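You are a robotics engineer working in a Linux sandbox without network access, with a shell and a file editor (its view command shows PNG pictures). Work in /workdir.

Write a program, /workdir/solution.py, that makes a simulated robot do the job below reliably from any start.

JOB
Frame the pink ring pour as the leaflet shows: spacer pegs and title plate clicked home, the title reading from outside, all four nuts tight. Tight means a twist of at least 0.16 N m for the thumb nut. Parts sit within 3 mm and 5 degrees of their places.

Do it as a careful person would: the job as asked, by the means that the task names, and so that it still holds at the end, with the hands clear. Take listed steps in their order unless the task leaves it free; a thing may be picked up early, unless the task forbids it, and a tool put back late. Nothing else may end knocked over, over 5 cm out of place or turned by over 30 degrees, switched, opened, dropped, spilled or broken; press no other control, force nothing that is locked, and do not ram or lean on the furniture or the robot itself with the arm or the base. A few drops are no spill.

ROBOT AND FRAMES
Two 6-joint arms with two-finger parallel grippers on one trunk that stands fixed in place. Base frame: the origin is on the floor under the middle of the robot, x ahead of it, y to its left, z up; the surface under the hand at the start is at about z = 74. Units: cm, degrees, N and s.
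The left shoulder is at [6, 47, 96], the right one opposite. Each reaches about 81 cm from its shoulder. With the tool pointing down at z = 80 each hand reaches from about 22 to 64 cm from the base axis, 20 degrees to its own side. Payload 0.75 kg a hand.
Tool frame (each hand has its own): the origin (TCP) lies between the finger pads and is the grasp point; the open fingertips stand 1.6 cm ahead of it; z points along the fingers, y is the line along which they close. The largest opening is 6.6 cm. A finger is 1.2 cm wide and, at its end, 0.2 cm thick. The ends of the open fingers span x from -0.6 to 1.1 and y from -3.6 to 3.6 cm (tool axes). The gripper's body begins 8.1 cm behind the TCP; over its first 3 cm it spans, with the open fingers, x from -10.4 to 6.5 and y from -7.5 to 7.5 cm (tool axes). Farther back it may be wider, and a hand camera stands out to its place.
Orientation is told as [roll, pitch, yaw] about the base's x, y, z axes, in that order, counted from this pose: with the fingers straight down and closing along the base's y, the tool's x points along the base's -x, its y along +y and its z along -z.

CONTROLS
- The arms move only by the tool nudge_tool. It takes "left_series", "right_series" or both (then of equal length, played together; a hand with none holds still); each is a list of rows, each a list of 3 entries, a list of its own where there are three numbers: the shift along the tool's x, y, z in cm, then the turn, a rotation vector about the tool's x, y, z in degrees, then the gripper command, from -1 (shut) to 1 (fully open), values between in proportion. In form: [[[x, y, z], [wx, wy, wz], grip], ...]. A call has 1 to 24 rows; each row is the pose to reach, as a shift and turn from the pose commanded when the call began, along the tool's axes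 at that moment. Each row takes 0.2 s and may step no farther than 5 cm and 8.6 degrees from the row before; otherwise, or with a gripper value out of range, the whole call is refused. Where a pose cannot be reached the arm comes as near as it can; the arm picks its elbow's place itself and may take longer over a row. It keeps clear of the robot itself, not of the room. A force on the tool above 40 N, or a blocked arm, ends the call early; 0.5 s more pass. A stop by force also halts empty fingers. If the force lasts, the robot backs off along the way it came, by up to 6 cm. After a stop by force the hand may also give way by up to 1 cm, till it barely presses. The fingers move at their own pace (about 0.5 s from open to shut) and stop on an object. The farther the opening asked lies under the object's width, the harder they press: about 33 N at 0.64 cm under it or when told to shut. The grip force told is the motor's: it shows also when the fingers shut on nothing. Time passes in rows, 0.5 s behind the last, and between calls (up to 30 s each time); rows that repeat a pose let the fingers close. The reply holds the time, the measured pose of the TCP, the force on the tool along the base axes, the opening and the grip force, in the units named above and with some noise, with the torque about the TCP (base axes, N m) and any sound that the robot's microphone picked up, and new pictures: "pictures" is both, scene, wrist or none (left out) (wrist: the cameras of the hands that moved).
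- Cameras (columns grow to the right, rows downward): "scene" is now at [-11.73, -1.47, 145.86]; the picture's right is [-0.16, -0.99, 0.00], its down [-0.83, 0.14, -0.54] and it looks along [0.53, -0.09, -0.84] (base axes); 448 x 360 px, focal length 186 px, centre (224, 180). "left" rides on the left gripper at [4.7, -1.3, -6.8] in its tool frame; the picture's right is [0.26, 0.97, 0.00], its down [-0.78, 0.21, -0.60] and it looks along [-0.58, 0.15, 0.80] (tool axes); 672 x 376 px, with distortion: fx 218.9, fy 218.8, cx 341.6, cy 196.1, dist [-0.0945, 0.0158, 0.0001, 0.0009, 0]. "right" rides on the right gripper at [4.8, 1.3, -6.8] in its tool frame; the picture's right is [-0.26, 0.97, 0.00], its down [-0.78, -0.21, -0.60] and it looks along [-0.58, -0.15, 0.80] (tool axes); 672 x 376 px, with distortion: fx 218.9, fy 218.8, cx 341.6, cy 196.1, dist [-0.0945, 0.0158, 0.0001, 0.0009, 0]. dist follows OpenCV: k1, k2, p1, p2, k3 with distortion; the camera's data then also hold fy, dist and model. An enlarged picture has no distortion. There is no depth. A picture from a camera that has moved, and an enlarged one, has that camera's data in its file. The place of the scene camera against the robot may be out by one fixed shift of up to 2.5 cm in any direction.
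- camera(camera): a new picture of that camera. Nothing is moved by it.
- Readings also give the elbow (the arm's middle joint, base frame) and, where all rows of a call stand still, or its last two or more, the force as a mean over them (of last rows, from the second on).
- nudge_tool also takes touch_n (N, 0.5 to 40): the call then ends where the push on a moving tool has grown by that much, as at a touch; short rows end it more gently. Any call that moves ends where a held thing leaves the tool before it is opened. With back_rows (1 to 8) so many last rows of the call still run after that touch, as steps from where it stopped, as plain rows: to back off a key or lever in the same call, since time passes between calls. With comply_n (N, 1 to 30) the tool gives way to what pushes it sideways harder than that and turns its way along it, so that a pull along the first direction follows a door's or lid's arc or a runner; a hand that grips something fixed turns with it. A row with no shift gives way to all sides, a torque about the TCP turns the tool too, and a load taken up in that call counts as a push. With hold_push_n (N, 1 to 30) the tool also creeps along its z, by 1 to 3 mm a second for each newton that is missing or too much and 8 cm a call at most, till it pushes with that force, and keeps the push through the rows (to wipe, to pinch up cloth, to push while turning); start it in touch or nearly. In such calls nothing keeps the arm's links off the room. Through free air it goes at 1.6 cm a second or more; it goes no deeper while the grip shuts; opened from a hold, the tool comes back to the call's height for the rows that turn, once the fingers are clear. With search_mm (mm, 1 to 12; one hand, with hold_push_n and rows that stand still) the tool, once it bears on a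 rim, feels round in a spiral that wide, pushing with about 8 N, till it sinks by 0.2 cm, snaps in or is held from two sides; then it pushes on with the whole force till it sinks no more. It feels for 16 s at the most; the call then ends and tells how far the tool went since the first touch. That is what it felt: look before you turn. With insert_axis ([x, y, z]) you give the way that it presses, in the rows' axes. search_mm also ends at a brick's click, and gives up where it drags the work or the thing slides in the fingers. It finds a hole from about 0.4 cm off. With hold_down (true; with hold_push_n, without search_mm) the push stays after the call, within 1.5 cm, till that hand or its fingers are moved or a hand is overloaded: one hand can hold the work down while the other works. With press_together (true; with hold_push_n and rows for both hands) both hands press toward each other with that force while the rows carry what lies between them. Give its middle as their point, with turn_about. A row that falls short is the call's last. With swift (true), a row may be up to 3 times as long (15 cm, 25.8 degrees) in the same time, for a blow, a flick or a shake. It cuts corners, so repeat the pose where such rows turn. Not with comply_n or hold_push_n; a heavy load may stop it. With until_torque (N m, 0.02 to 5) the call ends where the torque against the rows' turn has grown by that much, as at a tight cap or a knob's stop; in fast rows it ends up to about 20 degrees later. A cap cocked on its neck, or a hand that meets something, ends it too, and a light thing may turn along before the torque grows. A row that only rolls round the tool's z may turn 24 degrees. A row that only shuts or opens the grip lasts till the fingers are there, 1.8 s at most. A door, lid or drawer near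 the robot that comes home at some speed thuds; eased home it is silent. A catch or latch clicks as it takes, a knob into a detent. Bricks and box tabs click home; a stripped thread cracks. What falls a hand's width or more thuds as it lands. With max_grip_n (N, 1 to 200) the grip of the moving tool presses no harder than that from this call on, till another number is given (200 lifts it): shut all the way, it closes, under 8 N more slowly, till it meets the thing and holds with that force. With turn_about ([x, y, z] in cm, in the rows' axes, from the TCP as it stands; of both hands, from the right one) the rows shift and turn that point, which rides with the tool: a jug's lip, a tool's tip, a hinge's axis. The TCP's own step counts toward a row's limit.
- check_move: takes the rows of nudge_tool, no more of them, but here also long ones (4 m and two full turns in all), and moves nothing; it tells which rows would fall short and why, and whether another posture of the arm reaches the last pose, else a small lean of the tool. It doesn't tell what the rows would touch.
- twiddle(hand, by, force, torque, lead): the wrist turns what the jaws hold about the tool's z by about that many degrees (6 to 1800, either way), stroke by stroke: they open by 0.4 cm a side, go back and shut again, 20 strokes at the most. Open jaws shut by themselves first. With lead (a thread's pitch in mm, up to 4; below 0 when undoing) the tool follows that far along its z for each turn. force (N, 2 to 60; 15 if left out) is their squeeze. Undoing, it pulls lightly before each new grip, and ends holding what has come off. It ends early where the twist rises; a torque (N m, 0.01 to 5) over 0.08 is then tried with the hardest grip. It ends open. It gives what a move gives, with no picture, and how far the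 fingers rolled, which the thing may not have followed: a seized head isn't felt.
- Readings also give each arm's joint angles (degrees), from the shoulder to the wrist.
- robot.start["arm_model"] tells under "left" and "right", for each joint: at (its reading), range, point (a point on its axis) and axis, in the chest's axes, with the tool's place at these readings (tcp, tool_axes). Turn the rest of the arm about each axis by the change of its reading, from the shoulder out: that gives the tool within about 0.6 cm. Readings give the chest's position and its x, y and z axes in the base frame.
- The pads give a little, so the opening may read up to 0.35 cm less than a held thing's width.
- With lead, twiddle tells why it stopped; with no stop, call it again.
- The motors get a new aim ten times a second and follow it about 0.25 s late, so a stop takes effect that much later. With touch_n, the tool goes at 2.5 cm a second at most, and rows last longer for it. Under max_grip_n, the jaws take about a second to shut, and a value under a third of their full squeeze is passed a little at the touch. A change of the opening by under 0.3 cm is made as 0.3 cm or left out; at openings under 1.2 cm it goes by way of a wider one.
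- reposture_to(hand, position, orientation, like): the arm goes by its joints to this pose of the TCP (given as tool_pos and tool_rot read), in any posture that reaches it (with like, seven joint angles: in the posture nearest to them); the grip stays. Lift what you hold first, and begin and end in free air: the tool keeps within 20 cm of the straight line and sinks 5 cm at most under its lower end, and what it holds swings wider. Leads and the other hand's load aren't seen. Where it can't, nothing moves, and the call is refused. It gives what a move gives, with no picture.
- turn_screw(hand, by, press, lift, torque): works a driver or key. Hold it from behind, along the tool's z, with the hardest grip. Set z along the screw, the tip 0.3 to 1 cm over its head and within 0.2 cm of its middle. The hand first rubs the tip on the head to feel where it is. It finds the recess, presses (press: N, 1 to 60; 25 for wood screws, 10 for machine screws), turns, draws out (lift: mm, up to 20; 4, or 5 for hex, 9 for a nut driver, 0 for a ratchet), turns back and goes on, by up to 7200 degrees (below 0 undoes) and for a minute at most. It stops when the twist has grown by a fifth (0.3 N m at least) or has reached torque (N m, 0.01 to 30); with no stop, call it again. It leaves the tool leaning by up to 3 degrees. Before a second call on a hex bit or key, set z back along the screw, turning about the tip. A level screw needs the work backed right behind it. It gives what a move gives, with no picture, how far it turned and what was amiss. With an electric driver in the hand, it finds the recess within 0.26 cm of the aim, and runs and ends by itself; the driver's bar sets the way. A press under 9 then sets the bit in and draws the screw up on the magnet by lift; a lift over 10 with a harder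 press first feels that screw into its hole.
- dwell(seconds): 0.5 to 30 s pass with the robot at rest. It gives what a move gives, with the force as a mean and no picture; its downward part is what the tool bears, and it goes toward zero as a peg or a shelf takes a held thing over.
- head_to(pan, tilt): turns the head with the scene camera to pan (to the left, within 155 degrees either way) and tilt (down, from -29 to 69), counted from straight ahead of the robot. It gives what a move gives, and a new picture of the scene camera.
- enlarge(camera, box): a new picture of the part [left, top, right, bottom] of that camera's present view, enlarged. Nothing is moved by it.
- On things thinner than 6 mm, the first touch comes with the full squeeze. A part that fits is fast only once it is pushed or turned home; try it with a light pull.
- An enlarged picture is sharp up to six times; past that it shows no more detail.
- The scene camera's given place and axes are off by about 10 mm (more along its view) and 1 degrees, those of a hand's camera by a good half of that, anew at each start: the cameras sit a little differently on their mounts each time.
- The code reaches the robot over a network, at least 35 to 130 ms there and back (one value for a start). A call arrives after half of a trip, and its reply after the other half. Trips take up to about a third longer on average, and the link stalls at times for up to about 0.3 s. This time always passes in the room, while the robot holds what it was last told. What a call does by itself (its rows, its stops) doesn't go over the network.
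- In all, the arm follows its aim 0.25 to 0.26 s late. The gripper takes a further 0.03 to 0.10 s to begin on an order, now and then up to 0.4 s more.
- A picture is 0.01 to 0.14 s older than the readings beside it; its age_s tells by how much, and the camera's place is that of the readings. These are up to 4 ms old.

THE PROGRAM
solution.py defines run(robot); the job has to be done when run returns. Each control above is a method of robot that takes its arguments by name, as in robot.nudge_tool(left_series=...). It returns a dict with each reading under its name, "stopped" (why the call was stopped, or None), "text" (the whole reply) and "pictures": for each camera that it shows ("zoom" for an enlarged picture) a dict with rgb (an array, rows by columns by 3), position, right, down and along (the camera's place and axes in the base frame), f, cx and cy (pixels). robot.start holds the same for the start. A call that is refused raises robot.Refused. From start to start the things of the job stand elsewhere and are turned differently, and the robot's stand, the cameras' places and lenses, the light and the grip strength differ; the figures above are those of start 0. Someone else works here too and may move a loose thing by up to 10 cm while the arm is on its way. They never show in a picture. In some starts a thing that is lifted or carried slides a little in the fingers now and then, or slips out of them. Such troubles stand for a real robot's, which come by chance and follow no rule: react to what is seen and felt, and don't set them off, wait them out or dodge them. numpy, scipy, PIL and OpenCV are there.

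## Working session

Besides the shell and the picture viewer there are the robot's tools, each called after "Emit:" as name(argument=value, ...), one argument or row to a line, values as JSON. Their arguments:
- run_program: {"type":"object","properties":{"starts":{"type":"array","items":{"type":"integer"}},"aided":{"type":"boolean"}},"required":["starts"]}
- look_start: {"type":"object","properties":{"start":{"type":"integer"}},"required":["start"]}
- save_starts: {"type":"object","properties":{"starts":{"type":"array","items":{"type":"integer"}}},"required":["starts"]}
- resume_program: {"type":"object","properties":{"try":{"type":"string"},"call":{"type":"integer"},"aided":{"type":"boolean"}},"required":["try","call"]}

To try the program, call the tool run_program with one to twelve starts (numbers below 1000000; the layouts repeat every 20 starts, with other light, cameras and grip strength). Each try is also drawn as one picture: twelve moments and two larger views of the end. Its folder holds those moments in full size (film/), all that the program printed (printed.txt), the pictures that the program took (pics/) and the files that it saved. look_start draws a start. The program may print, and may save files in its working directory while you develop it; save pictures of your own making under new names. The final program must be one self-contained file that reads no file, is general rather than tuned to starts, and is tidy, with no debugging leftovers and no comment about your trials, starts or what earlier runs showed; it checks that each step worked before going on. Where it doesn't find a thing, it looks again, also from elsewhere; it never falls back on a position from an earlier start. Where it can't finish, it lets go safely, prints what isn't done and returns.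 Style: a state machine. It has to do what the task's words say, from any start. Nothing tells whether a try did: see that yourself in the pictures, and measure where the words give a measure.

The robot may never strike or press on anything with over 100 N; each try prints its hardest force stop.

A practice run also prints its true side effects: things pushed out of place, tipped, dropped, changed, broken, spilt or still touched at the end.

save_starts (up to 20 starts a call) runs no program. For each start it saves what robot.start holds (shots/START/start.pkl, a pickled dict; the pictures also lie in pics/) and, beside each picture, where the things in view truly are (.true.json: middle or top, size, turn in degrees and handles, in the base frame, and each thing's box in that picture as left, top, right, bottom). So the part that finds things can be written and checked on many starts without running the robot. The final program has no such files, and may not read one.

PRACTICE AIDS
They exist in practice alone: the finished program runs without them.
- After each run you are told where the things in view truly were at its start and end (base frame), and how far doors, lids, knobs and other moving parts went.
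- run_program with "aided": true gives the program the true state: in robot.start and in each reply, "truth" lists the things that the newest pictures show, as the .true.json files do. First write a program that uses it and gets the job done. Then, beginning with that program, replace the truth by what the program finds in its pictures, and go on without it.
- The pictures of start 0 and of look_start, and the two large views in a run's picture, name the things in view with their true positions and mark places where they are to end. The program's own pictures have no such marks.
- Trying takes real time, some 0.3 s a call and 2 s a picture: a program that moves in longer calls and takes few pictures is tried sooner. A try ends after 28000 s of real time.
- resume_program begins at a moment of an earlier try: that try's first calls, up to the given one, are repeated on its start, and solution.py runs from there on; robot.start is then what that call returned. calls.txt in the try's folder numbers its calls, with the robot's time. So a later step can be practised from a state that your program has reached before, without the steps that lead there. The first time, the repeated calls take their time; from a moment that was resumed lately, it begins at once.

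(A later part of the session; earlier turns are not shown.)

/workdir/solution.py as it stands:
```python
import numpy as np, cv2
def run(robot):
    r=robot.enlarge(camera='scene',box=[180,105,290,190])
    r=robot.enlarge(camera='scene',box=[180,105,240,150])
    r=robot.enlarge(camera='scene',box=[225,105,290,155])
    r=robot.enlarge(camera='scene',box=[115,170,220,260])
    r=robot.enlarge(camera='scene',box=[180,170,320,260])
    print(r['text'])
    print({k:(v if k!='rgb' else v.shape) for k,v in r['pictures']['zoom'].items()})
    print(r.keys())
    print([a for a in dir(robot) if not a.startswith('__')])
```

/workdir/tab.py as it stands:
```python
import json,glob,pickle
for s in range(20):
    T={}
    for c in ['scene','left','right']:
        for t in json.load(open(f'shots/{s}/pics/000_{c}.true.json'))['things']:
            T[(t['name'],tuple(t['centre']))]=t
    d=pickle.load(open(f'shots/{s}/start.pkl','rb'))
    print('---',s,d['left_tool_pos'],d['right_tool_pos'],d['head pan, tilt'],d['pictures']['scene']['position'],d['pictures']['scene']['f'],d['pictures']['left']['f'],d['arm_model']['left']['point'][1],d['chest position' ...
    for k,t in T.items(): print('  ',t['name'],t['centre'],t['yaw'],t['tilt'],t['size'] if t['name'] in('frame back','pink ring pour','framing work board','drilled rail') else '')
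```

```bash
cd /workdir; ls -R runs/003_start1; cat runs/003_start1/calls.txt; python3 tab.py | tail -n +120 | cut -c1-110
```

```text
runs/003_start1:
calls.txt
film
film.png
pics
printed.txt
solution.py

runs/003_start1/film:
00_0s.png
01_0s.png
02_0s.png
03_0s.png
04_0s.png
05_0s.png
06_1s.png
07_1s.png
08_1s.png
09_1s.png
10_1s.png
11_1s.png

runs/003_start1/pics:
000_left.json
000_left.png
000_right.json
000_right.png
000_scene.json
000_scene.png
001_zoom.json
001_zoom.png
002_zoom.json
002_zoom.png
003_zoom.json
003_zoom.png
004_zoom.json
004_zoom.png
005_zoom.json
005_zoom.png
1 0.1 s enlarge
2 0.2 s enlarge
3 0.3 s enlarge
4 0.4 s enlarge
5 0.5 s enlarge
--- 7 [33.34, 11.61, 101.11] [42.39, -27.42, 97.8] [-9.2, 52.9] [-10.99  -1.58 146.63] 218.6 218.9 [6.0, 47.0,
   frame back [46.8, -6.0, 77.0] -90.0 0 [22.0, 22.0, 4.9]
   pink ring pour [49.8, 17.5, 77.9] -90.0 0 [15.2, 15.2, 1.8]
   drilled rail [48.7, -33.2, 76.0] 180.0 0 [22.0, 2.4, 2.8]
   plain rail [48.7, -22.0, 76.0] 180.0 0 
   plain rail [48.7, -27.6, 76.0] 180.0 180 
   plain rail [48.7, -38.8, 76.0] 180.0 180 
   spacer peg [37.0, 32.6, 75.3] 84.0 0 
   spacer peg [29.6, 21.4, 75.9] -159.0 0 
   spacer peg [30.3, 0.4, 75.9] -15.0 0 
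   spacer peg [32.2, 10.7, 75.9] 14.0 0 
   thumb nut [32.3, -12.6, 75.2] 80.0 0 
   thumb nut [32.2, -37.8, 75.2] -38.0 0 
   thumb nut [41.1, -45.0, 74.9] 106.0 20 
   thumb nut [30.1, -42.4, 75.2] 100.0 0 
   title plate [32.0, -28.9, 75.1] -153.0 0 
   framing work board [45.0, -6.0, 75.5] -90.0 0 [76.0, 33.5, 3.0]
--- 8 [35.54, 22.06, 106.69] [33.65, -10.63, 100.26] [7.3, 63.9] [-12.8    1.   144.92] 174.7 218.9 [6.0, 47.0
   frame back [46.8, 4.0, 77.0] -90.0 0 [22.0, 22.0, 4.9]
   pink ring pour [49.7, 27.5, 77.9] -90.0 0 [15.2, 15.2, 1.8]
   drilled rail [48.8, -23.2, 76.0] -180.0 0 [22.0, 2.4, 2.8]
   plain rail [48.8, -12.0, 76.0] -180.0 0 
   plain rail [48.8, -17.6, 76.0] -180.0 180 
   plain rail [48.8, -28.8, 76.0] -180.0 180 
   spacer peg [38.8, 40.3, 75.9] 105.0 0 
   spacer peg [29.3, 35.3, 75.9] -41.0 0 
   spacer peg [33.0, 42.8, 75.3] 115.0 0 
   spacer peg [32.2, 28.5, 75.9] -66.0 0 
   thumb nut [31.4, -6.6, 75.2] -82.0 0 
   thumb nut [40.1, -35.0, 74.9] 0.0 19 
   thumb nut [30.7, -34.9, 74.9] 126.0 20 
   thumb nut [29.5, -26.8, 75.2] 148.0 0 
   title plate [31.3, 11.2, 75.1] 88.0 0 
   framing work board [45.0, 4.0, 75.5] -90.0 0 [76.0, 33.5, 3.0]
--- 9 [32.74, 13.25, 100.36] [37.16, -18.94, 99.27] [1.0, 52.9] [-10.86   0.16 146.63] 175.3 218.9 [6.0, 47.0,
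   frame back [46.8, -6.0, 77.0] -90.0 0 [22.0, 22.0, 4.9]
   pink ring pour [49.7, 17.5, 77.9] -90.0 0 [15.2, 15.2, 1.8]
   drilled rail [42.1, -34.0, 76.0] 175.0 0 [22.0, 2.4, 2.8]
   plain rail [48.8, -22.0, 76.0] -180.0 0 
   plain rail [48.8, -27.6, 76.0] -180.0 180 
   plain rail [48.8, -38.8, 76.0] -180.0 180 
   spacer peg [30.4, 15.6, 75.9] -122.0 0 
   spacer peg [29.3, 6.5, 75.9] 61.0 0 
   spacer peg [47.7, 30.1, 75.9] -13.0 0 
   spacer peg [34.6, 33.2, 75.2] 73.0 33 
   thumb nut [35.1, -23.8, 75.2] 8.0 0 
   thumb nut [33.2, -17.2, 75.2] -64.0 0 
   thumb nut [29.8, -29.0, 75.2] -166.0 0 
   title plate [35.6, 7.5, 75.1] -176.0 41 
   framing work board [45.0, -6.0, 75.5] -90.0 0 [76.0, 33.5, 3.0]
   leaflet [73.6, -14.1, 87.3] -89.0 0 
--- 10 [34.74, 6.3, 100.65] [35.69, -21.63, 104.24] [-2.3, 45.3] [ -9.78  -0.45 148.  ] 183.1 218.9 [6.0, 47.0
   frame back [46.8, -11.0, 77.0] -90.0 0 [22.0, 22.0, 4.9]
   pink ring pour [49.7, 12.5, 77.9] -90.0 0 [15.2, 15.2, 1.8]
   drilled rail [48.8, -38.2, 76.0] -180.0 0 [22.0, 2.4, 2.8]
   plain rail [48.8, -27.0, 76.0] -180.0 0 
   plain rail [48.8, -32.6, 76.0] -180.0 180 
   plain rail [48.8, -43.8, 76.0] -180.0 180 
   spacer peg [30.9, 15.3, 75.9] -57.0 0 
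   spacer peg [33.8, 9.8, 75.8] -163.0 33 
   spacer peg [29.6, 21.1, 75.9] -173.0 0 
   spacer peg [29.6, -13.9, 75.8] 36.0 33 
   thumb nut [29.4, -1.3, 75.2] 32.0 0 
   thumb nut [29.2, -42.9, 75.2] 75.0 0 
   thumb nut [31.4, -6.6, 75.2] -29.0 0 
   thumb nut [35.0, -44.1, 75.2] 90.0 0 
   title plate [31.4, -19.9, 75.1] -99.0 0 
   framing work board [45.0, -11.0, 75.5] -90.0 0 [76.0, 33.5, 3.0]
--- 11 [39.7, 12.91, 95.61] [32.03, -14.91, 103.75] [7.6, 46.2] [ -9.98   1.43 147.84] 185.6 218.9 [6.0, 47.0,
   frame back [46.8, 4.0, 77.0] -90.0 0 [22.0, 22.0, 4.9]
   pink ring pour [49.8, 27.5, 77.9] -90.0 0 [15.2, 15.2, 1.8]
   drilled rail [48.7, -23.2, 76.0] 180.0 0 [22.0, 2.4, 2.8]
   plain rail [48.7, -12.0, 76.0] 180.0 0 
   plain rail [48.7, -17.6, 76.0] -180.0 180 
   plain rail [48.7, -28.8, 76.0] -180.0 180 
   spacer peg [38.0, 17.4, 75.9] -4.0 37 
   spacer peg [31.8, 29.8, 75.9] -76.0 0 
   spacer peg [30.1, 38.7, 75.9] -39.0 0 
   spacer peg [28.9, 0.2, 75.9] -83.0 0 
   thumb nut [29.6, -12.0, 75.2] 66.0 0 
   thumb nut [29.6, -21.9, 75.2] 17.0 0 
   thumb nut [33.8, -20.5, 75.2] -129.0 0 
   thumb nut [29.9, -31.0, 75.2] -167.0 0 
   title plate [31.7, 12.0, 75.1] 52.0 0 
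   framing work board [45.0, 4.0, 75.5] -90.0 0 [76.0, 33.5, 3.0]
--- 12 [39.46, 22.28, 98.85] [27.65, -8.34, 105.47] [12.9, 56.8] [-11.72   2.06 145.99] 168.2 218.9 [6.0, 47.0
   frame back [46.0, 3.0, 77.0] -91.0 0 [22.0, 22.0, 4.9]
   pink ring pour [49.3, 26.4, 77.9] -91.0 0 [15.2, 15.2, 1.8]
   drilled rail [47.7, -24.3, 76.0] 179.0 0 [22.0, 2.4, 2.8]
   plain rail [47.8, -13.1, 76.0] 179.0 0 
   plain rail [47.7, -18.7, 76.0] 179.0 180 
   plain rail [47.6, -29.9, 76.0] 179.0 180 
   spacer peg [38.3, 38.2, 75.9] 156.0 0 
   spacer peg [32.2, 36.1, 75.9] 124.0 0 
   spacer peg [30.2, 18.7, 75.9] -155.0 0 
   spacer peg [29.8, 26.0, 75.9] 171.0 0 
   thumb nut [28.2, -18.6, 75.2] 13.0 0 
   thumb nut [33.3, -35.4, 75.0] 138.0 30 
   thumb nut [28.2, -26.6, 75.2] -135.0 0 
   thumb nut [32.0, -17.9, 75.2] 179.0 0 
   title plate [27.8, 3.7, 75.1] 91.0 0 
   framing work board [44.2, 3.0, 75.5] -91.0 0 [76.0, 33.5, 3.0]
--- 13 [27.29, 9.76, 107.05] [31.32, -16.38, 107.54] [-1.4, 61.0] [-12.21  -0.22 145.33] 224.6 218.9 [6.0, 47.
   frame back [46.8, -11.0, 77.0] -90.0 0 [22.0, 22.0, 4.9]
   pink ring pour [49.7, 12.5, 77.9] -90.0 0 [15.2, 15.2, 1.8]
   drilled rail [43.8, -37.0, 76.0] -180.0 0 [22.0, 2.4, 2.8]
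   plain rail [48.8, -27.0, 76.0] -180.0 0 
   plain rail [48.8, -32.6, 76.0] -180.0 180 
   plain rail [48.8, -43.8, 76.0] -180.0 180 
   spacer peg [44.8, 24.4, 75.9] 30.0 0 
   spacer peg [32.7, 28.2, 75.3] -152.0 0 
   spacer peg [30.6, 11.8, 75.9] -145.0 0 
   spacer peg [29.9, 17.1, 75.9] -178.0 0 
   thumb nut [30.9, -24.0, 75.2] 10.0 0 
   thumb nut [34.7, -47.7, 75.2] 175.0 0 
   thumb nut [29.3, -14.5, 75.2] -48.0 0 
   thumb nut [29.3, -39.8, 75.2] -180.0 0 
   title plate [31.0, 0.5, 75.1] 71.0 0 
   framing work board [45.0, -11.0, 75.5] -90.0 0 [76.0, 33.5, 3.0]
--- 14 [26.46, 11.86, 106.84] [32.73, -13.17, 98.55] [10.1, 45.0] [ -9.9    1.93 148.07] 200.6 218.9 [6.0, 47.
   frame back [46.8, 4.0, 77.0] -90.0 0 [22.0, 22.0, 4.9]
   pink ring pour [49.8, 27.5, 77.9] -90.0 0 [15.2, 15.2, 1.8]
   drilled rail [48.8, -23.2, 76.0] 180.0 0 [22.0, 2.4, 2.8]
   plain rail [48.8, -12.0, 76.0] 180.0 0 
   plain rail [48.8, -17.6, 76.0] -180.0 180 
   plain rail [48.8, -28.8, 76.0] -180.0 180 
   spacer peg [32.8, 36.3, 75.9] 121.0 0 
   spacer peg [32.0, 16.9, 75.9] -123.0 0 
   spacer peg [29.4, 22.1, 75.9] 52.0 0 
   thumb nut [30.6, -13.1, 75.2] 7.0 0 
   thumb nut [29.0, -16.9, 75.2] -90.0 0 
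   thumb nut [54.0, -35.3, 74.6] 24.0 0 
   thumb nut [36.1, -32.9, 75.2] -2.0 0 
   title plate [32.6, 2.8, 75.2] 82.0 57 
   framing work board [45.0, 4.0, 75.5] -90.0 0 [76.0, 33.5, 3.0]
--- 15 [40.67, 22.66, 98.88] [28.46, -4.34, 103.97] [6.8, 52.7] [-10.9    1.16 146.66] 222.2 218.9 [6.0, 47.0,
   frame back [51.8, 4.0, 77.0] -90.0 0 [22.0, 22.0, 4.9]
   pink ring pour [54.7, 27.5, 77.9] -90.0 0 [15.2, 15.2, 1.8]
   drilled rail [53.8, -23.2, 76.0] -180.0 0 [22.0, 2.4, 2.8]
   plain rail [53.8, -12.0, 76.0] -180.0 0 
   plain rail [53.8, -17.6, 76.0] -180.0 180 
   plain rail [53.8, -28.8, 76.0] -180.0 180 
   spacer peg [37.0, 34.1, 75.9] 31.0 0 
   spacer peg [54.8, 38.6, 75.9] -73.0 0 
   spacer peg [39.0, 23.6, 75.9] 133.0 0 
   spacer peg [41.3, 42.7, 75.3] 160.0 0 
   thumb nut [34.0, -8.7, 75.2] -7.0 0 
   thumb nut [38.8, -17.2, 75.2] 170.0 0 
   title plate [35.7, 7.5, 75.5] -63.0 13 
   framing work board [50.0, 4.0, 75.5] -90.0 0 [76.0, 33.5, 3.0]
--- 16 [36.25, 20.66, 98.13] [27.17, -9.86, 107.85] [-13.2, 45.6] [-10.09  -2.5  147.96] 203.3 218.9 [6.0, 47.
   frame back [46.8, -6.0, 77.0] -90.0 0 [22.0, 22.0, 4.9]
   pink ring pour [49.7, 17.5, 77.9] -90.0 0 [15.2, 15.2, 1.8]
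   drilled rail [48.8, -33.2, 76.0] -180.0 0 [22.0, 2.4, 2.8]
   plain rail [48.8, -22.0, 76.0] -180.0 0 
   plain rail [48.8, -27.6, 76.0] -180.0 180 
   plain rail [48.8, -38.8, 76.0] -180.0 180 
   spacer peg [29.8, 24.4, 75.9] 159.0 0 
   spacer peg [32.9, 19.6, 75.9] -130.0 0 
   spacer peg [48.5, 29.7, 75.9] 84.0 0 
   spacer peg [40.0, 31.4, 75.9] -90.0 0 
   thumb nut [30.9, -21.8, 75.2] 9.0 0 
   thumb nut [37.9, -45.3, 74.6] -53.0 0 
   thumb nut [31.7, -1.6, 75.2] 54.0 0 
   thumb nut [35.1, -23.8, 75.2] -56.0 0 
   title plate [31.9, 11.0, 75.1] -88.0 0 
   framing work board [45.0, -6.0, 75.5] -90.0 0 [76.0, 33.5, 3.0]
--- 17 [39.84, 19.5, 99.07] [33.45, -11.12, 99.44] [-9.6, 49.2] [-10.46  -1.74 147.29] 220.0 218.9 [6.0, 47.0,
   frame back [46.8, -6.0, 77.0] -90.0 0 [22.0, 22.0, 4.9]
   pink ring pour [49.8, 17.5, 77.9] -90.0 0 [15.2, 15.2, 1.8]
   drilled rail [48.8, -33.2, 76.0] -180.0 0 [22.0, 2.4, 2.8]
   plain rail [48.8, -22.0, 76.0] -180.0 0 
   plain rail [48.8, -27.6, 76.0] -180.0 180 
   plain rail [48.8, -38.8, 76.0] -180.0 180 
   spacer peg [31.1, 22.0, 75.9] -54.0 0 
   spacer peg [29.9, 30.8, 75.9] 124.0 0 
   spacer peg [38.0, 31.4, 75.9] -82.0 0 
   spacer peg [36.8, 9.7, 76.4] 90.0 0 
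   thumb nut [28.7, -23.3, 75.2] -73.0 0 
   thumb nut [32.5, -11.5, 75.2] -73.0 0 
   thumb nut [33.1, -0.6, 75.2] -130.0 0 
   title plate [30.2, 10.1, 75.1] -134.0 0 
   framing work board [45.0, -6.0, 75.5] -90.0 0 [76.0, 33.5, 3.0]
   leaflet [74.1, -6.8, 87.3] -92.0 0 
--- 18 [36.95, 29.85, 105.43] [34.03, -9.09, 103.1] [8.9, 51.6] [-10.78   1.55 146.85] 182.0 218.9 [6.0, 47.0,
   frame back [51.8, 9.0, 77.0] -90.0 0 [22.0, 22.0, 4.9]
   pink ring pour [54.8, 32.5, 77.9] -90.0 0 [15.2, 15.2, 1.8]
   drilled rail [53.8, -18.2, 76.0] -180.0 0 [22.0, 2.4, 2.8]
   plain rail [53.8, -7.0, 76.0] -180.0 0 
   plain rail [53.8, -12.6, 76.0] -180.0 180 
   plain rail [53.8, -23.8, 76.0] -180.0 180 
   spacer peg [38.7, 42.3, 75.9] -145.0 0 
   spacer peg [37.4, 30.9, 75.9] -13.0 0 
   spacer peg [38.7, 48.1, 75.2] -156.0 33 
   spacer peg [45.5, 43.1, 75.9] -81.0 0 
   thumb nut [38.5, -8.8, 75.2] -169.0 0 
   thumb nut [37.2, 3.2, 75.2] -4.0 0 
   thumb nut [41.9, -27.7, 75.2] 46.0 0 
   title plate [35.1, 11.4, 75.1] -118.0 41 
   framing work board [50.0, 9.0, 75.5] -90.0 0 [76.0, 33.5, 3.0]
--- 19 [26.33, 12.16, 108.29] [40.01, -11.38, 95.57] [6.9, 45.4] [ -9.87   1.3  147.98] 232.2 218.9 [6.0, 47.0
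   frame back [46.8, 4.0, 77.0] -90.0 0 [22.0, 22.0, 4.9]
   pink ring pour [49.8, 27.5, 77.9] -90.0 0 [15.2, 15.2, 1.8]
   drilled rail [48.7, -23.2, 76.0] 180.0 0 [22.0, 2.4, 2.8]
   plain rail [48.7, -12.0, 76.0] 180.0 0 
   plain rail [48.7, -17.6, 76.0] 180.0 180 
   plain rail [48.7, -28.8, 76.0] 180.0 180 
   spacer peg [29.1, 28.2, 75.9] 17.0 0 
   spacer peg [32.0, 17.2, 75.9] -144.0 0 
   spacer peg [40.8, 40.9, 75.9] -153.0 0 
   spacer peg [29.6, 22.1, 75.9] -176.0 0 
   thumb nut [29.4, -25.5, 75.2] -3.0 0 
   thumb nut [37.1, -35.0, 74.9] 104.0 20 
   thumb nut [29.3, -33.2, 75.2] 124.0 0 
   thumb nut [31.5, -17.5, 75.2] 77.0 0 
   title plate [29.1, -3.9, 75.1] -78.0 0 
   framing work board [45.0, 4.0, 75.5] -90.0 0 [76.0, 33.5, 3.0]
```

View /workdir/runs/003_start1/pics/001_zoom.png

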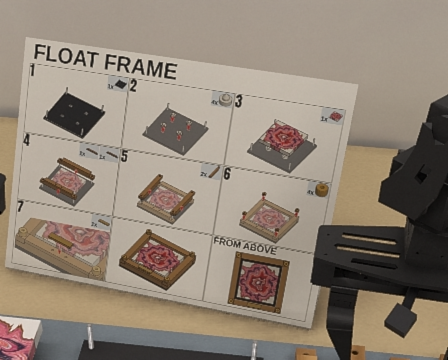

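View /workdir/runs/003_start1/pics/002_zoom.png

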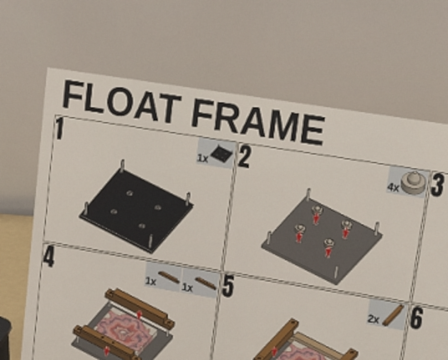

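View /workdir/runs/003_start1/pics/004_zoom.png

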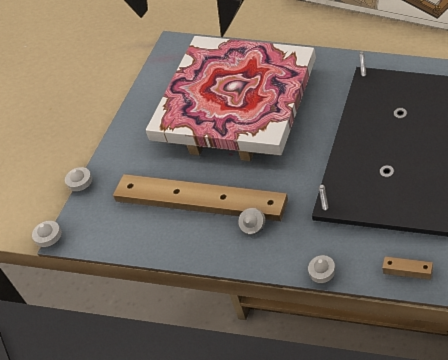

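View /workdir/runs/003_start1/pics/005_zoom.png

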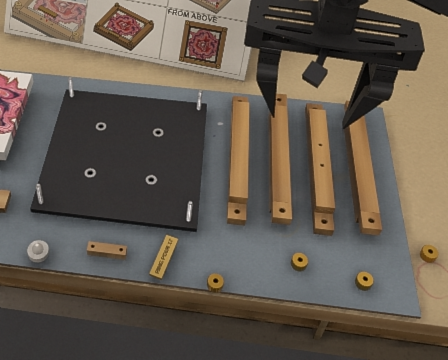

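View /workdir/runs/003_start1/film.png

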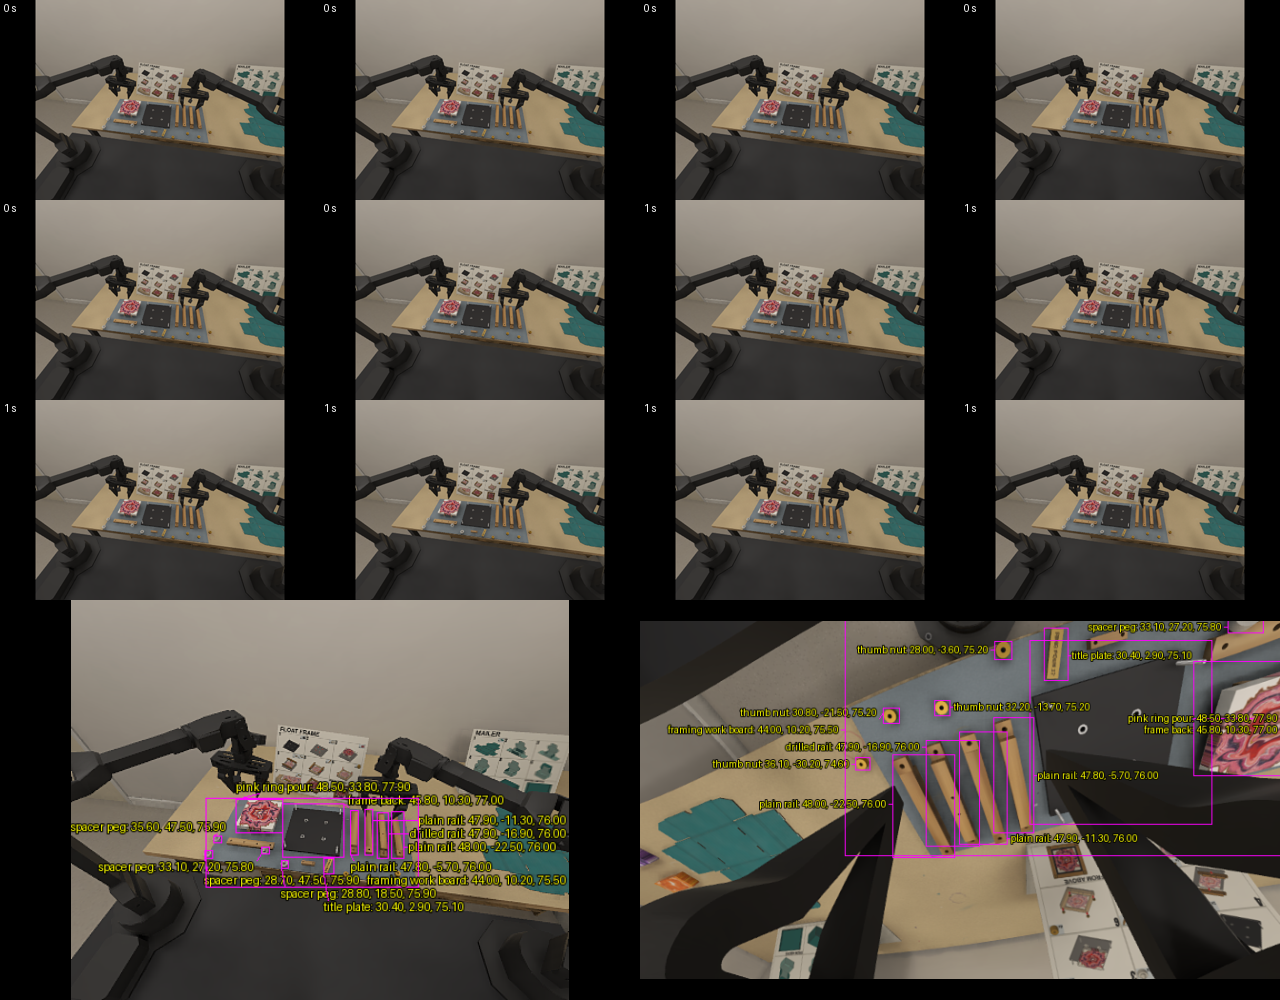

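```bash
cd /workdir; cat > base0.py <<'E'
import numpy as np, cv2, pickle
from scipy.spatial.transform import Rotation as Rot
R0=np.diag([-1.,1,-1])
def rpy2R(r): return Rot.from_euler('xyz',r,degrees=True).as_matrix()@R0
def R2rpy(R): return Rot.from_matrix(R@R0).as_euler('xyz',degrees=True)
def rv(R): return Rot.from_matrix(R).as_rotvec(degrees=True)
def vr(v): return Rot.from_rotvec(v,degrees=True).as_matrix()
np.set_printoptions(precision=2,suppress=True,linewidth=200)
class B:
    def __init__(s,robot):
        s.r=robot; s.last=dict(robot.start); s.grip={'left':1,'right':1}
    def call(s,name,**k):
        r=getattr(s.r,name)(**k); s.last.update(r); return r
    def pose(s,h): return np.array(s.last[h+'_tool_pos']),rpy2R(s.last[h+'_tool_rot'])
    def go(s,h,p,R,step=3.,astep=7.,**k):
        p0,Rm=s.pose(h)
        d=Rm.T@(np.array(p)-p0); w=rv(Rm.T@R)
        n=int(max(1,np.ceil(np.linalg.norm(d)/step),np.ceil(np.linalg.norm(w)/astep)))
        if n>24:
            s.go(h,p0+(np.array(p)-p0)/2,Rm@vr(w/2),step,astep); return s.go(h,p,R,step,astep,**k)
        rows=[[list(d*i/n),list(w*i/n),s.grip[h]] for i in range(1,n+1)]
        return s.call('nudge_tool',**{h+'_series':rows},**k)
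E
cat base0.py > solution.py; cat >> solution.py <<'E'
def run(robot):
    b=B(robot)
    r=b.go('right',[35,-35,105],rpy2R([0,0,0]))
    print(r['text'])
    r=b.go('left',[50,12,108],rpy2R([0,0,0]),pictures='wrist')
    print(r['text'])
    print(r['truth'])
    r=robot.camera(camera='left')
    r=robot.head_to(pan=5,tilt=35)
    r=b.go('left',[56,14,106],rpy2R([0,-10,0]),pictures='wrist')
    print(r['text'])
    r=robot.enlarge(camera='left',box=[200,40,500,240])
    r=b.go('left',[58,14,100],rpy2R([0,-10,0]),pictures='wrist')
    print(r['text'])
E
```

```text
(no output)
```

Emit:
run_program(
  starts=[1],
  aided=true,
)

```text
start 1: the program ran to its end; ended at 8 s after 7 calls; force stops 0; side effects: none; picture: runs/004_start1/film.png
truly, at the start (base frame, cm): frame back middle [45.8, 10.3, 77.0], turned -90.0 degrees; pink ring pour middle [48.5, 33.8, 77.9], turned -90.0 degrees; drilled rail middle [47.9, -16.9, 76.0], turned -180.0 degrees; plain rail middle [47.8, -5.7, 76.0], turned -180.0 degrees; plain rail middle [47.9, -11.3, 76.0], turned -180.0 degrees; plain rail middle [48.0, -22.5, 76.0], turned -180.0 degrees; spacer peg middle [33.1, 27.2, 75.8], turned 41.0 degrees; spacer peg middle [35.6, 47.5, 75.9], turned -104.0 degrees; spacer peg middle [28.7, 47.5, 75.9], turned -8.0 degrees; spacer peg middle [28.8, 18.5, 75.9], turned 110.0 degrees; thumb nut middle [28.0, -3.6, 75.2], turned -128.0 degrees; thumb nut middle [36.1, -30.2, 74.6], turned 81.0 degrees; thumb nut middle [32.2, -13.7, 75.2], turned -67.0 degrees; thumb nut middle [30.8, -21.5, 75.2], turned -91.0 degrees; title plate middle [30.4, 2.9, 75.1], turned -15.0 degrees; framing work board middle [44.0, 10.2, 75.5], turned -90.0 degrees
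truly, at the end (base frame, cm): frame back middle [45.8, 10.3, 77.0], turned -90.0 degrees; pink ring pour middle [48.5, 33.8, 77.9], turned -90.0 degrees; drilled rail middle [47.9, -16.9, 76.0], turned -180.0 degrees; plain rail middle [47.8, -5.7, 76.0], turned -180.0 degrees; plain rail middle [47.9, -11.3, 76.0], turned -180.0 degrees; plain rail middle [48.0, -22.5, 76.0], turned -180.0 degrees; spacer peg middle [33.1, 27.2, 75.8], turned 41.0 degrees; spacer peg middle [35.6, 47.5, 75.9], turned -104.0 degrees; spacer peg middle [28.7, 47.5, 75.9], turned -8.0 degrees; spacer peg middle [28.8, 18.5, 75.9], turned 110.0 degrees; thumb nut middle [28.0, -3.6, 75.2], turned -128.0 degrees; thumb nut middle [36.1, -30.2, 74.6], turned 81.0 degrees; thumb nut middle [32.2, -13.7, 75.2], turned -67.0 degrees; thumb nut middle [30.8, -21.5, 75.2], turned -91.0 degrees; title plate middle [30.4, 2.9, 75.1], turned -15.0 degrees; framing work board middle [44.0, 10.2, 75.5], turned -90.0 degrees
128.0, 'tilt': 0, 'foot_top_z': [74.6, 75.8]}, {'name': 'thumb nut', 'centre': [36.1, -30.2, 74.6], 'size': [2.0, 2.0, 1.2], 'yaw': 81.0, 'tilt': 0, 'foot_top_z': [74.0, 75.2]}, {'name': 'thumb nut', 'centre': [32.2, -13.7, 75.2], 'size': [2.0, 2.0, 1.2], 'yaw': -67.0, 'tilt': 0, 'foot_top_z': [74.6, 75.8]}, {'name': 'thumb nut', 'centre': [30.8, -21.5, 75.2], 'size': [2.0, 2.0, 1.2], 'yaw': -91.0, 'tilt': 0, 'foot_top_z': [74.6, 75.8]}, {'name': 'title plate', 'centre': [30.4, 2.9, 75.1], 'size': [5.8, 1.6, 1.1], 'yaw': -15.0, 'tilt': 0, 'foot_top_z': [74.6, 75.7]}, {'name': 'framing work board', 'centre': [44.0, 10.2, 75.5], 'size': [76.0, 33.5, 3.0], 'yaw': -90.0, 'tilt': 0, 'foot_top_z': [74.0, 77.0]}]
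time_s: 6.6
left_tool_pos: [47.27, 14.78, 106.57]
left_tool_rot: [0.0, -0.2, -0.1]
left_contact_force: [0.8, -0.3, -2.7]
left_torque: [-0.64, -0.75, 0.02]
left_width: 6.61
left_gripper_force: 0.1
left_joint angles: [38.0, 48.1, 0.0, 12.1, -0.1, 119.7, 37.9]
left_elbow: [26.69, 30.8, 111.6]
left hand out of reach, approached as far as the arm can: row 1 (row 1: the arm is stretched; short by 2.1 cm and 2.0 degrees)
right_tool_pos: [34.94, -34.9, 104.82]
right_tool_rot: [0.3, 0.4, -0.1]
right_contact_force: [3.5, 1.1, 0.7]
right_torque: [-0.05, -0.07, -0.07]
right_width: 6.61
right_gripper_force: 0.0
right_joint angles: [22.4, -8.4, 0.0, 101.7, 0.4, 86.9, 22.5]
right_elbow: [7.4, -46.4, 126.5]
left joints allow a turn about the tool's z of: [210.0, -130.0]
chest position: [-0.0, 0.0, 96.01]
chest axes: [[1.0, 0.0, 0.0], [0.0, 1.0, 0.0], [0.0, 0.0, 1.0]]
head pan, tilt: [5.1, 35.1]
time_s: 7.6
left_tool_pos: [47.28, 14.92, 107.52]
left_tool_rot: [-0.6, -1.4, 0.1]
left_contact_force: [-1.4, 0.0, 1.1]
left_torque: [-0.08, -0.02, 0.03]
left_width: 6.61
left_gripper_force: 0.1
left_joint angles: [38.0, 46.6, 0.0, 12.8, -0.5, 119.1, 37.8]
left_elbow: [26.39, 31.11, 112.3]
left hand out of reach, approached as far as the arm can: row 1 (row 1: the arm is stretched; short by 1.7 cm and 1.0 degrees)
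right_tool_pos: [34.93, -34.9, 104.81]
right_tool_rot: [0.3, 0.4, -0.1]
right_contact_force: [4.2, 2.6, 0.2]
right_torque: [-0.04, -0.02, -0.04]
right_width: 6.61
right_gripper_force: 0.0
right_joint angles: [22.4, -8.4, 0.0, 101.8, 0.4, 86.9, 22.5]
right_elbow: [7.4, -46.4, 126.5]
left joints allow a turn about the tool's z of: [210.0, -130.0]
chest position: [-0.0, 0.0, 96.01]
chest axes: [[1.0, 0.0, 0.0], [0.0, 1.0, 0.0], [0.0, 0.0, 1.0]]
head pan, tilt: [5.1, 35.1]
```

```bash
cd /workdir; cat >> base0.py <<'E'
def proj(pic,P):
    d=np.atleast_2d(P)-pic['position']
    c=np.stack([d@pic['right'],d@pic['down'],d@pic['along']],1)
    x=c[:,:2]/c[:,2:]
    if 'dist' in pic:
        k1,k2,p1,p2,k3=pic['dist']; r2=(x**2).sum(1,keepdims=True)
        x=x*(1+k1*r2+k2*r2*r2)
    return x*[pic['f'],pic.get('fy',pic['f'])]+[pic['cx'],pic['cy']]
E
cat base0.py > solution.py; cat >> solution.py <<'E'
def run(robot):
    b=B(robot)
    r=b.go('right',[35,-35,105],rpy2R([0,0,0]))
    r=b.go('left',[52,14,104],rpy2R([0,-30,0]),pictures='wrist')
    print(r['text'])
    print([t for t in r['truth'] if 'leaf' in t['name']])
    for box in ([200,0,500,170],[200,100,500,270]):
        robot.enlarge(camera='left',box=box)
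    r=b.go('left',[56,18,108],rpy2R([0,-45,0]),pictures='wrist')
    print(r['text'])
    for box in ([200,0,500,170],[200,100,500,270]):
        robot.enlarge(camera='left',box=box)
E
```

```text
(no output)
```

Emit:
run_program(
  starts=[1],
  aided=true,
)

```text
start 1: the program ran to its end; ended at 6 s after 7 calls; force stops 0; side effects: none; picture: runs/005_start1/film.png
truly, at the start (base frame, cm): frame back middle [45.8, 10.3, 77.0], turned -90.0 degrees; pink ring pour middle [48.5, 33.8, 77.9], turned -90.0 degrees; drilled rail middle [47.9, -16.9, 76.0], turned -180.0 degrees; plain rail middle [47.8, -5.7, 76.0], turned -180.0 degrees; plain rail middle [47.9, -11.3, 76.0], turned -180.0 degrees; plain rail middle [48.0, -22.5, 76.0], turned -180.0 degrees; spacer peg middle [33.1, 27.2, 75.8], turned 41.0 degrees; spacer peg middle [35.6, 47.5, 75.9], turned -104.0 degrees; spacer peg middle [28.7, 47.5, 75.9], turned -8.0 degrees; spacer peg middle [28.8, 18.5, 75.9], turned 110.0 degrees; thumb nut middle [28.0, -3.6, 75.2], turned -128.0 degrees; thumb nut middle [36.1, -30.2, 74.6], turned 81.0 degrees; thumb nut middle [32.2, -13.7, 75.2], turned -67.0 degrees; thumb nut middle [30.8, -21.5, 75.2], turned -91.0 degrees; title plate middle [30.4, 2.9, 75.1], turned -15.0 degrees; framing work board middle [44.0, 10.2, 75.5], turned -90.0 degrees
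truly, at the end (base frame, cm): frame back middle [45.8, 10.3, 77.0], turned -90.0 degrees; pink ring pour middle [48.5, 33.8, 77.9], turned -90.0 degrees; drilled rail middle [47.9, -16.9, 76.0], turned -180.0 degrees; plain rail middle [47.8, -5.7, 76.0], turned -180.0 degrees; plain rail middle [47.9, -11.3, 76.0], turned -180.0 degrees; plain rail middle [48.0, -22.5, 76.0], turned -180.0 degrees; spacer peg middle [33.1, 27.2, 75.8], turned 41.0 degrees; spacer peg middle [35.6, 47.5, 75.9], turned -104.0 degrees; spacer peg middle [28.7, 47.5, 75.9], turned -8.0 degrees; spacer peg middle [28.8, 18.5, 75.9], turned 110.0 degrees; thumb nut middle [36.1, -30.2, 74.6], turned 81.0 degrees; thumb nut middle [32.2, -13.7, 75.2], turned -67.0 degrees; thumb nut middle [30.8, -21.5, 75.2], turned -91.0 degrees; title plate middle [30.4, 2.9, 75.1], turned -15.0 degrees; leaflet middle [76.2, 13.2, 87.3], turned -98.0 degrees; framing work board middle [44.0, 10.2, 75.5], turned -90.0 degrees
time_s: 4.6
left_tool_pos: [51.99, 14.57, 103.82]
left_tool_rot: [0.6, -29.2, -0.1]
left_contact_force: [-6.9, 6.1, -2.4]
left_torque: [0.06, 0.04, -0.02]
left_width: 6.61
left_gripper_force: 0.1
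left_joint angles: [42.0, 26.8, 0.0, 60.9, -20.6, 71.3, 45.0]
left_elbow: [20.01, 34.4, 120.1]
right_tool_pos: [34.96, -34.88, 104.82]
right_tool_rot: [0.3, 0.3, -0.1]
right_contact_force: [4.5, 2.7, 1.5]
right_torque: [-0.02, -0.04, -0.02]
right_width: 6.61
right_gripper_force: 0.1
right_joint angles: [22.5, -8.4, 0.0, 101.7, 0.4, 86.9, 22.5]
right_elbow: [7.4, -46.4, 126.5]
left joints allow a turn about the tool's z of: [220.0, -130.0]
chest position: [-0.0, 0.0, 96.01]
chest axes: [[1.0, 0.0, 0.0], [0.0, 1.0, 0.0], [0.0, 0.0, 1.0]]
head pan, tilt: [8.1, 44.6]
[]
time_s: 6.0
left_tool_pos: [56.15, 17.06, 107.2]
left_tool_rot: [0.0, -44.6, -0.5]
left_contact_force: [7.0, -6.0, 3.2]
left_torque: [0.0, 0.05, -0.01]
left_width: 6.61
left_gripper_force: 0.1
left_joint angles: [39.5, 22.2, 0.0, 68.0, -31.9, 56.8, 48.8]
left_elbow: [19.0, 36.3, 121.5]
right_tool_pos: [34.95, -34.89, 104.82]
right_tool_rot: [0.3, 0.4, -0.1]
right_contact_force: [3.5, 2.0, 1.0]
right_torque: [-0.01, -0.06, -0.06]
right_width: 6.61
right_gripper_force: 0.1
right_joint angles: [22.5, -8.4, 0.0, 101.7, 0.4, 86.9, 22.5]
right_elbow: [7.4, -46.4, 126.5]
left joints allow a turn about the tool's z of: [220.0, -120.0]
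chest position: [-0.0, 0.0, 96.01]
chest axes: [[1.0, 0.0, 0.0], [0.0, 1.0, 0.0], [0.0, 0.0, 1.0]]
head pan, tilt: [8.1, 44.6]
```

```bash
cd /workdir; cat > mont.py <<'E'
import sys,cv2,numpy as np
# mont.py out cols scale files...
out=sys.argv[1]; cols=int(sys.argv[2]); sc=float(sys.argv[3]); fs=sys.argv[4:]
ims=[cv2.imread(f) for f in fs]
ims=[cv2.resize(i,None,fx=sc,fy=sc,interpolation=cv2.INTER_AREA if sc<1 else cv2.INTER_CUBIC) for i in ims]
H=max(i.shape[0] for i in ims); W=max(i.shape[1] for i in ims)
rows=(len(ims)+cols-1)//cols
M=np.zeros((rows*H,cols*W,3),np.uint8)
for k,(i,f) in enumerate(zip(ims,fs)):
    y,x=k//cols*H,k%cols*W
    M[y:y+i.shape[0],x:x+i.shape[1]]=i
    cv2.putText(M,f.split('/')[-1][:-4],(x+3,y+12),0,0.4,(0,255,255),1)
cv2.imwrite(out,M)
E
mkdir -p v; ls runs/005_start1/pics; python3 mont.py v/a.png 2 1 runs/005_start1/pics/00[1-9]*.png
```

```text
000_left.json
000_left.png
000_right.json
000_right.png
000_scene.json
000_scene.png
002_left.json
002_left.png
003_zoom.json
003_zoom.png
004_zoom.json
004_zoom.png
005_left.json
005_left.png
007_zoom.json
007_zoom.png
008_zoom.json
008_zoom.png
```

View /workdir/v/a.png

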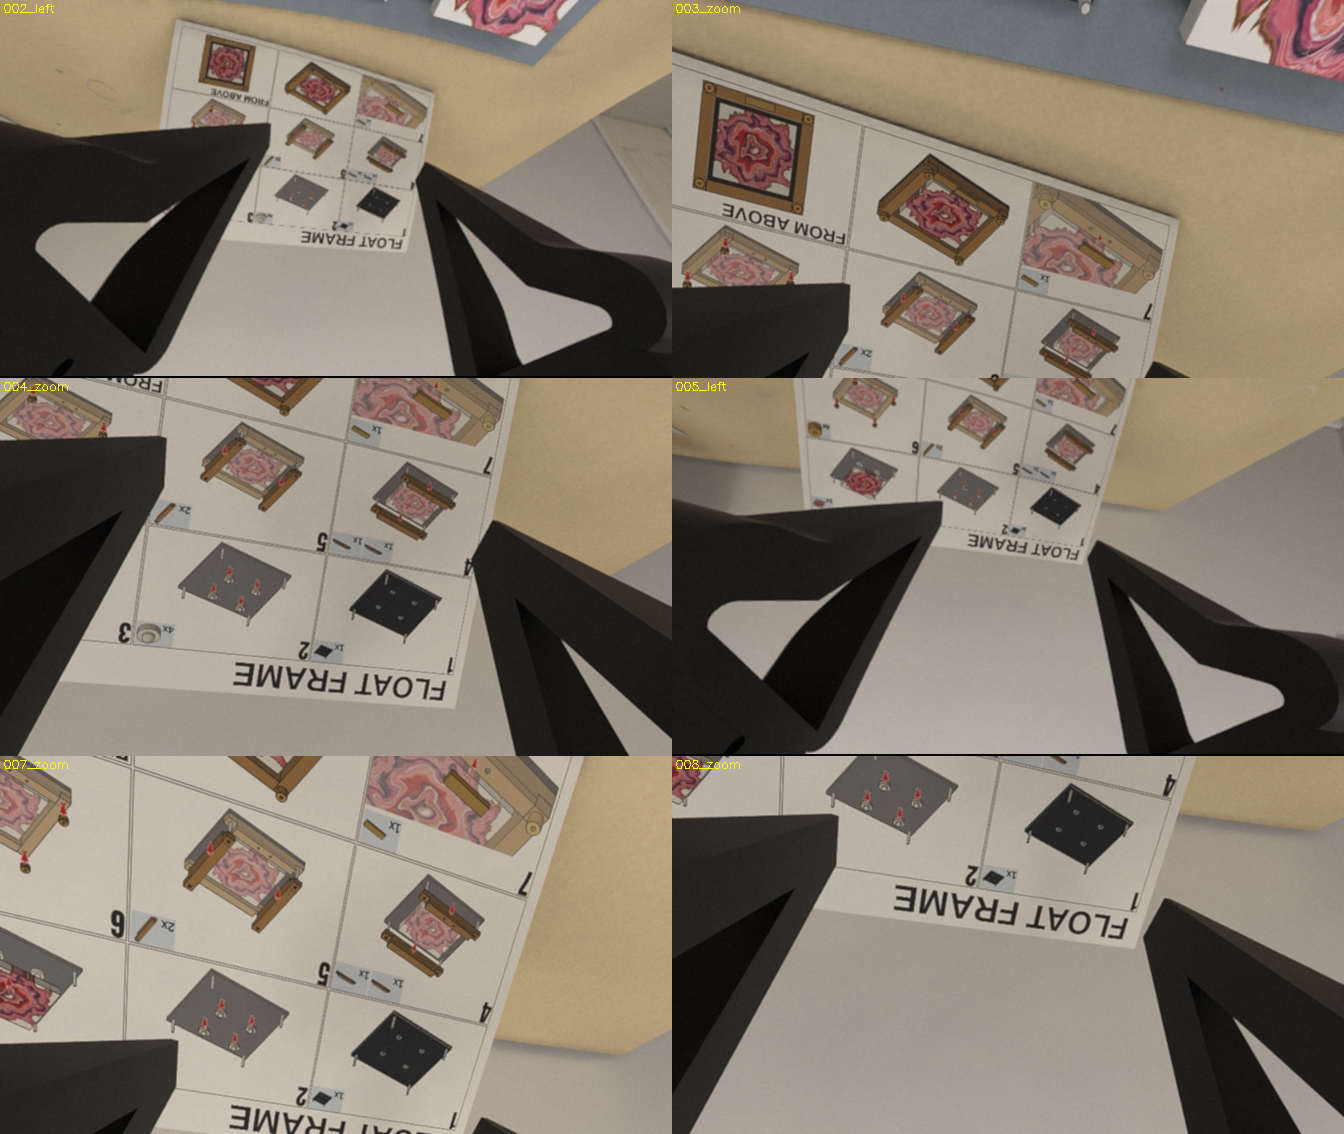

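```bash
cd /workdir; cat base0.py > solution.py; cat >> solution.py <<'E'
def run(robot):
    b=B(robot)
    r=b.go('right',[35,-35,105],rpy2R([0,0,0]))
    r=b.go('left',[56,18,108],rpy2R([0,-45,0]))
    r=b.go('left',[63,14,105],rpy2R([0,-32,-8]),pictures='wrist')
    for y in (0,60,120):
        for x in (150,260,370):
            robot.enlarge(camera='left',box=[x,y,x+134,y+75])
    r=b.go('left',[61,14,96],rpy2R([0,-40,-8]),pictures='wrist')
    for y in (0,60,120):
        for x in (150,260,370):
            robot.enlarge(camera='left',box=[x,y,x+134,y+75])
E
```

```text
(no output)
```

Emit:
run_program(
  starts=[1],
)

```text
start 1: the program ran to its end; ended at 10 s after 22 calls; force stops 0; side effects: none; picture: runs/006_start1/film.png
truly, at the start (base frame, cm): frame back middle [45.8, 10.3, 77.0], turned -90.0 degrees; pink ring pour middle [48.5, 33.8, 77.9], turned -90.0 degrees; drilled rail middle [47.9, -16.9, 76.0], turned -180.0 degrees; plain rail middle [47.8, -5.7, 76.0], turned -180.0 degrees; plain rail middle [47.9, -11.3, 76.0], turned -180.0 degrees; plain rail middle [48.0, -22.5, 76.0], turned -180.0 degrees; spacer peg middle [33.1, 27.2, 75.8], turned 41.0 degrees; spacer peg middle [35.6, 47.5, 75.9], turned -104.0 degrees; spacer peg middle [28.7, 47.5, 75.9], turned -8.0 degrees; spacer peg middle [28.8, 18.5, 75.9], turned 110.0 degrees; thumb nut middle [28.0, -3.6, 75.2], turned -128.0 degrees; thumb nut middle [36.1, -30.2, 74.6], turned 81.0 degrees; thumb nut middle [32.2, -13.7, 75.2], turned -67.0 degrees; thumb nut middle [30.8, -21.5, 75.2], turned -91.0 degrees; title plate middle [30.4, 2.9, 75.1], turned -15.0 degrees; framing work board middle [44.0, 10.2, 75.5], turned -90.0 degrees
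truly, at the end (base frame, cm): frame back middle [45.8, 10.3, 77.0], turned -90.0 degrees; pink ring pour middle [48.5, 33.8, 77.9], turned -90.0 degrees; drilled rail middle [47.9, -16.9, 76.0], turned -180.0 degrees; plain rail middle [47.8, -5.7, 76.0], turned -180.0 degrees; plain rail middle [47.9, -11.3, 76.0], turned -180.0 degrees; plain rail middle [48.0, -22.5, 76.0], turned -180.0 degrees; spacer peg middle [33.1, 27.2, 75.8], turned 41.0 degrees; spacer peg middle [35.6, 47.5, 75.9], turned -104.0 degrees; spacer peg middle [28.7, 47.5, 75.9], turned -8.0 degrees; spacer peg middle [28.8, 18.5, 75.9], turned 110.0 degrees; thumb nut middle [36.1, -30.2, 74.6], turned 81.0 degrees; thumb nut middle [32.2, -13.7, 75.2], turned -67.0 degrees; thumb nut middle [30.8, -21.5, 75.2], turned -91.0 degrees; title plate middle [30.4, 2.9, 75.1], turned -15.0 degrees; leaflet middle [76.2, 13.2, 87.3], turned -98.0 degrees; framing work board middle [44.0, 10.2, 75.5], turned -90.0 degrees
```

```bash
cd /workdir; d=$(ls -d runs/*|tail -1); ls $d/pics/*.png; python3 mont.py v/a.png 2 1 $d/pics/0[0-9][1-9]_left.png
```

```text
runs/006_start1/pics/000_left.png
runs/006_start1/pics/000_right.png
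runs/006_start1/pics/000_scene.png
runs/006_start1/pics/003_left.png
runs/006_start1/pics/005_zoom.png
runs/006_start1/pics/006_zoom.png
runs/006_start1/pics/007_zoom.png
runs/006_start1/pics/008_zoom.png
runs/006_start1/pics/009_zoom.png
runs/006_start1/pics/010_zoom.png
runs/006_start1/pics/011_zoom.png
runs/006_start1/pics/012_zoom.png
runs/006_start1/pics/013_zoom.png
runs/006_start1/pics/014_left.png
runs/006_start1/pics/015_zoom.png
runs/006_start1/pics/016_zoom.png
runs/006_start1/pics/017_zoom.png
runs/006_start1/pics/018_zoom.png
runs/006_start1/pics/019_zoom.png
runs/006_start1/pics/020_zoom.png
runs/006_start1/pics/021_zoom.png
runs/006_start1/pics/022_zoom.png
runs/006_start1/pics/023_zoom.png
```

View /workdir/v/a.png

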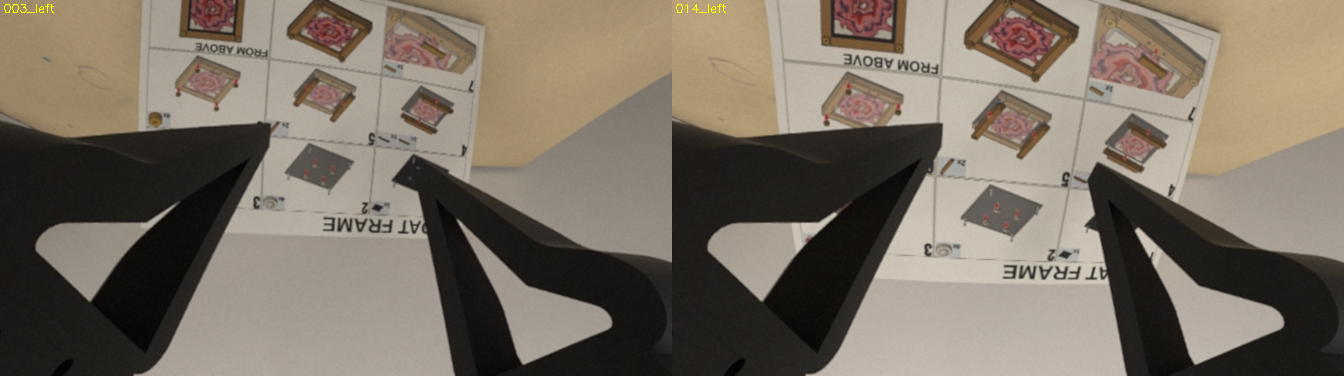

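```bash
cd /workdir; d=runs/006_start1/pics; python3 - <<'E'
import cv2,numpy as np
d='runs/006_start1/pics/'
f=[7,6,5,17,16,15,20,19,9]
ims=[cv2.rotate(cv2.imread(d+'%03d_zoom.png'%i),cv2.ROTATE_180) for i in [7,6,17,16,20,19,5,15]]
cv2.imwrite('v/a.png',np.vstack([np.hstack(ims[i:i+2]) for i in (0,2,4,6)]))
E
```

```text
(no output)
```

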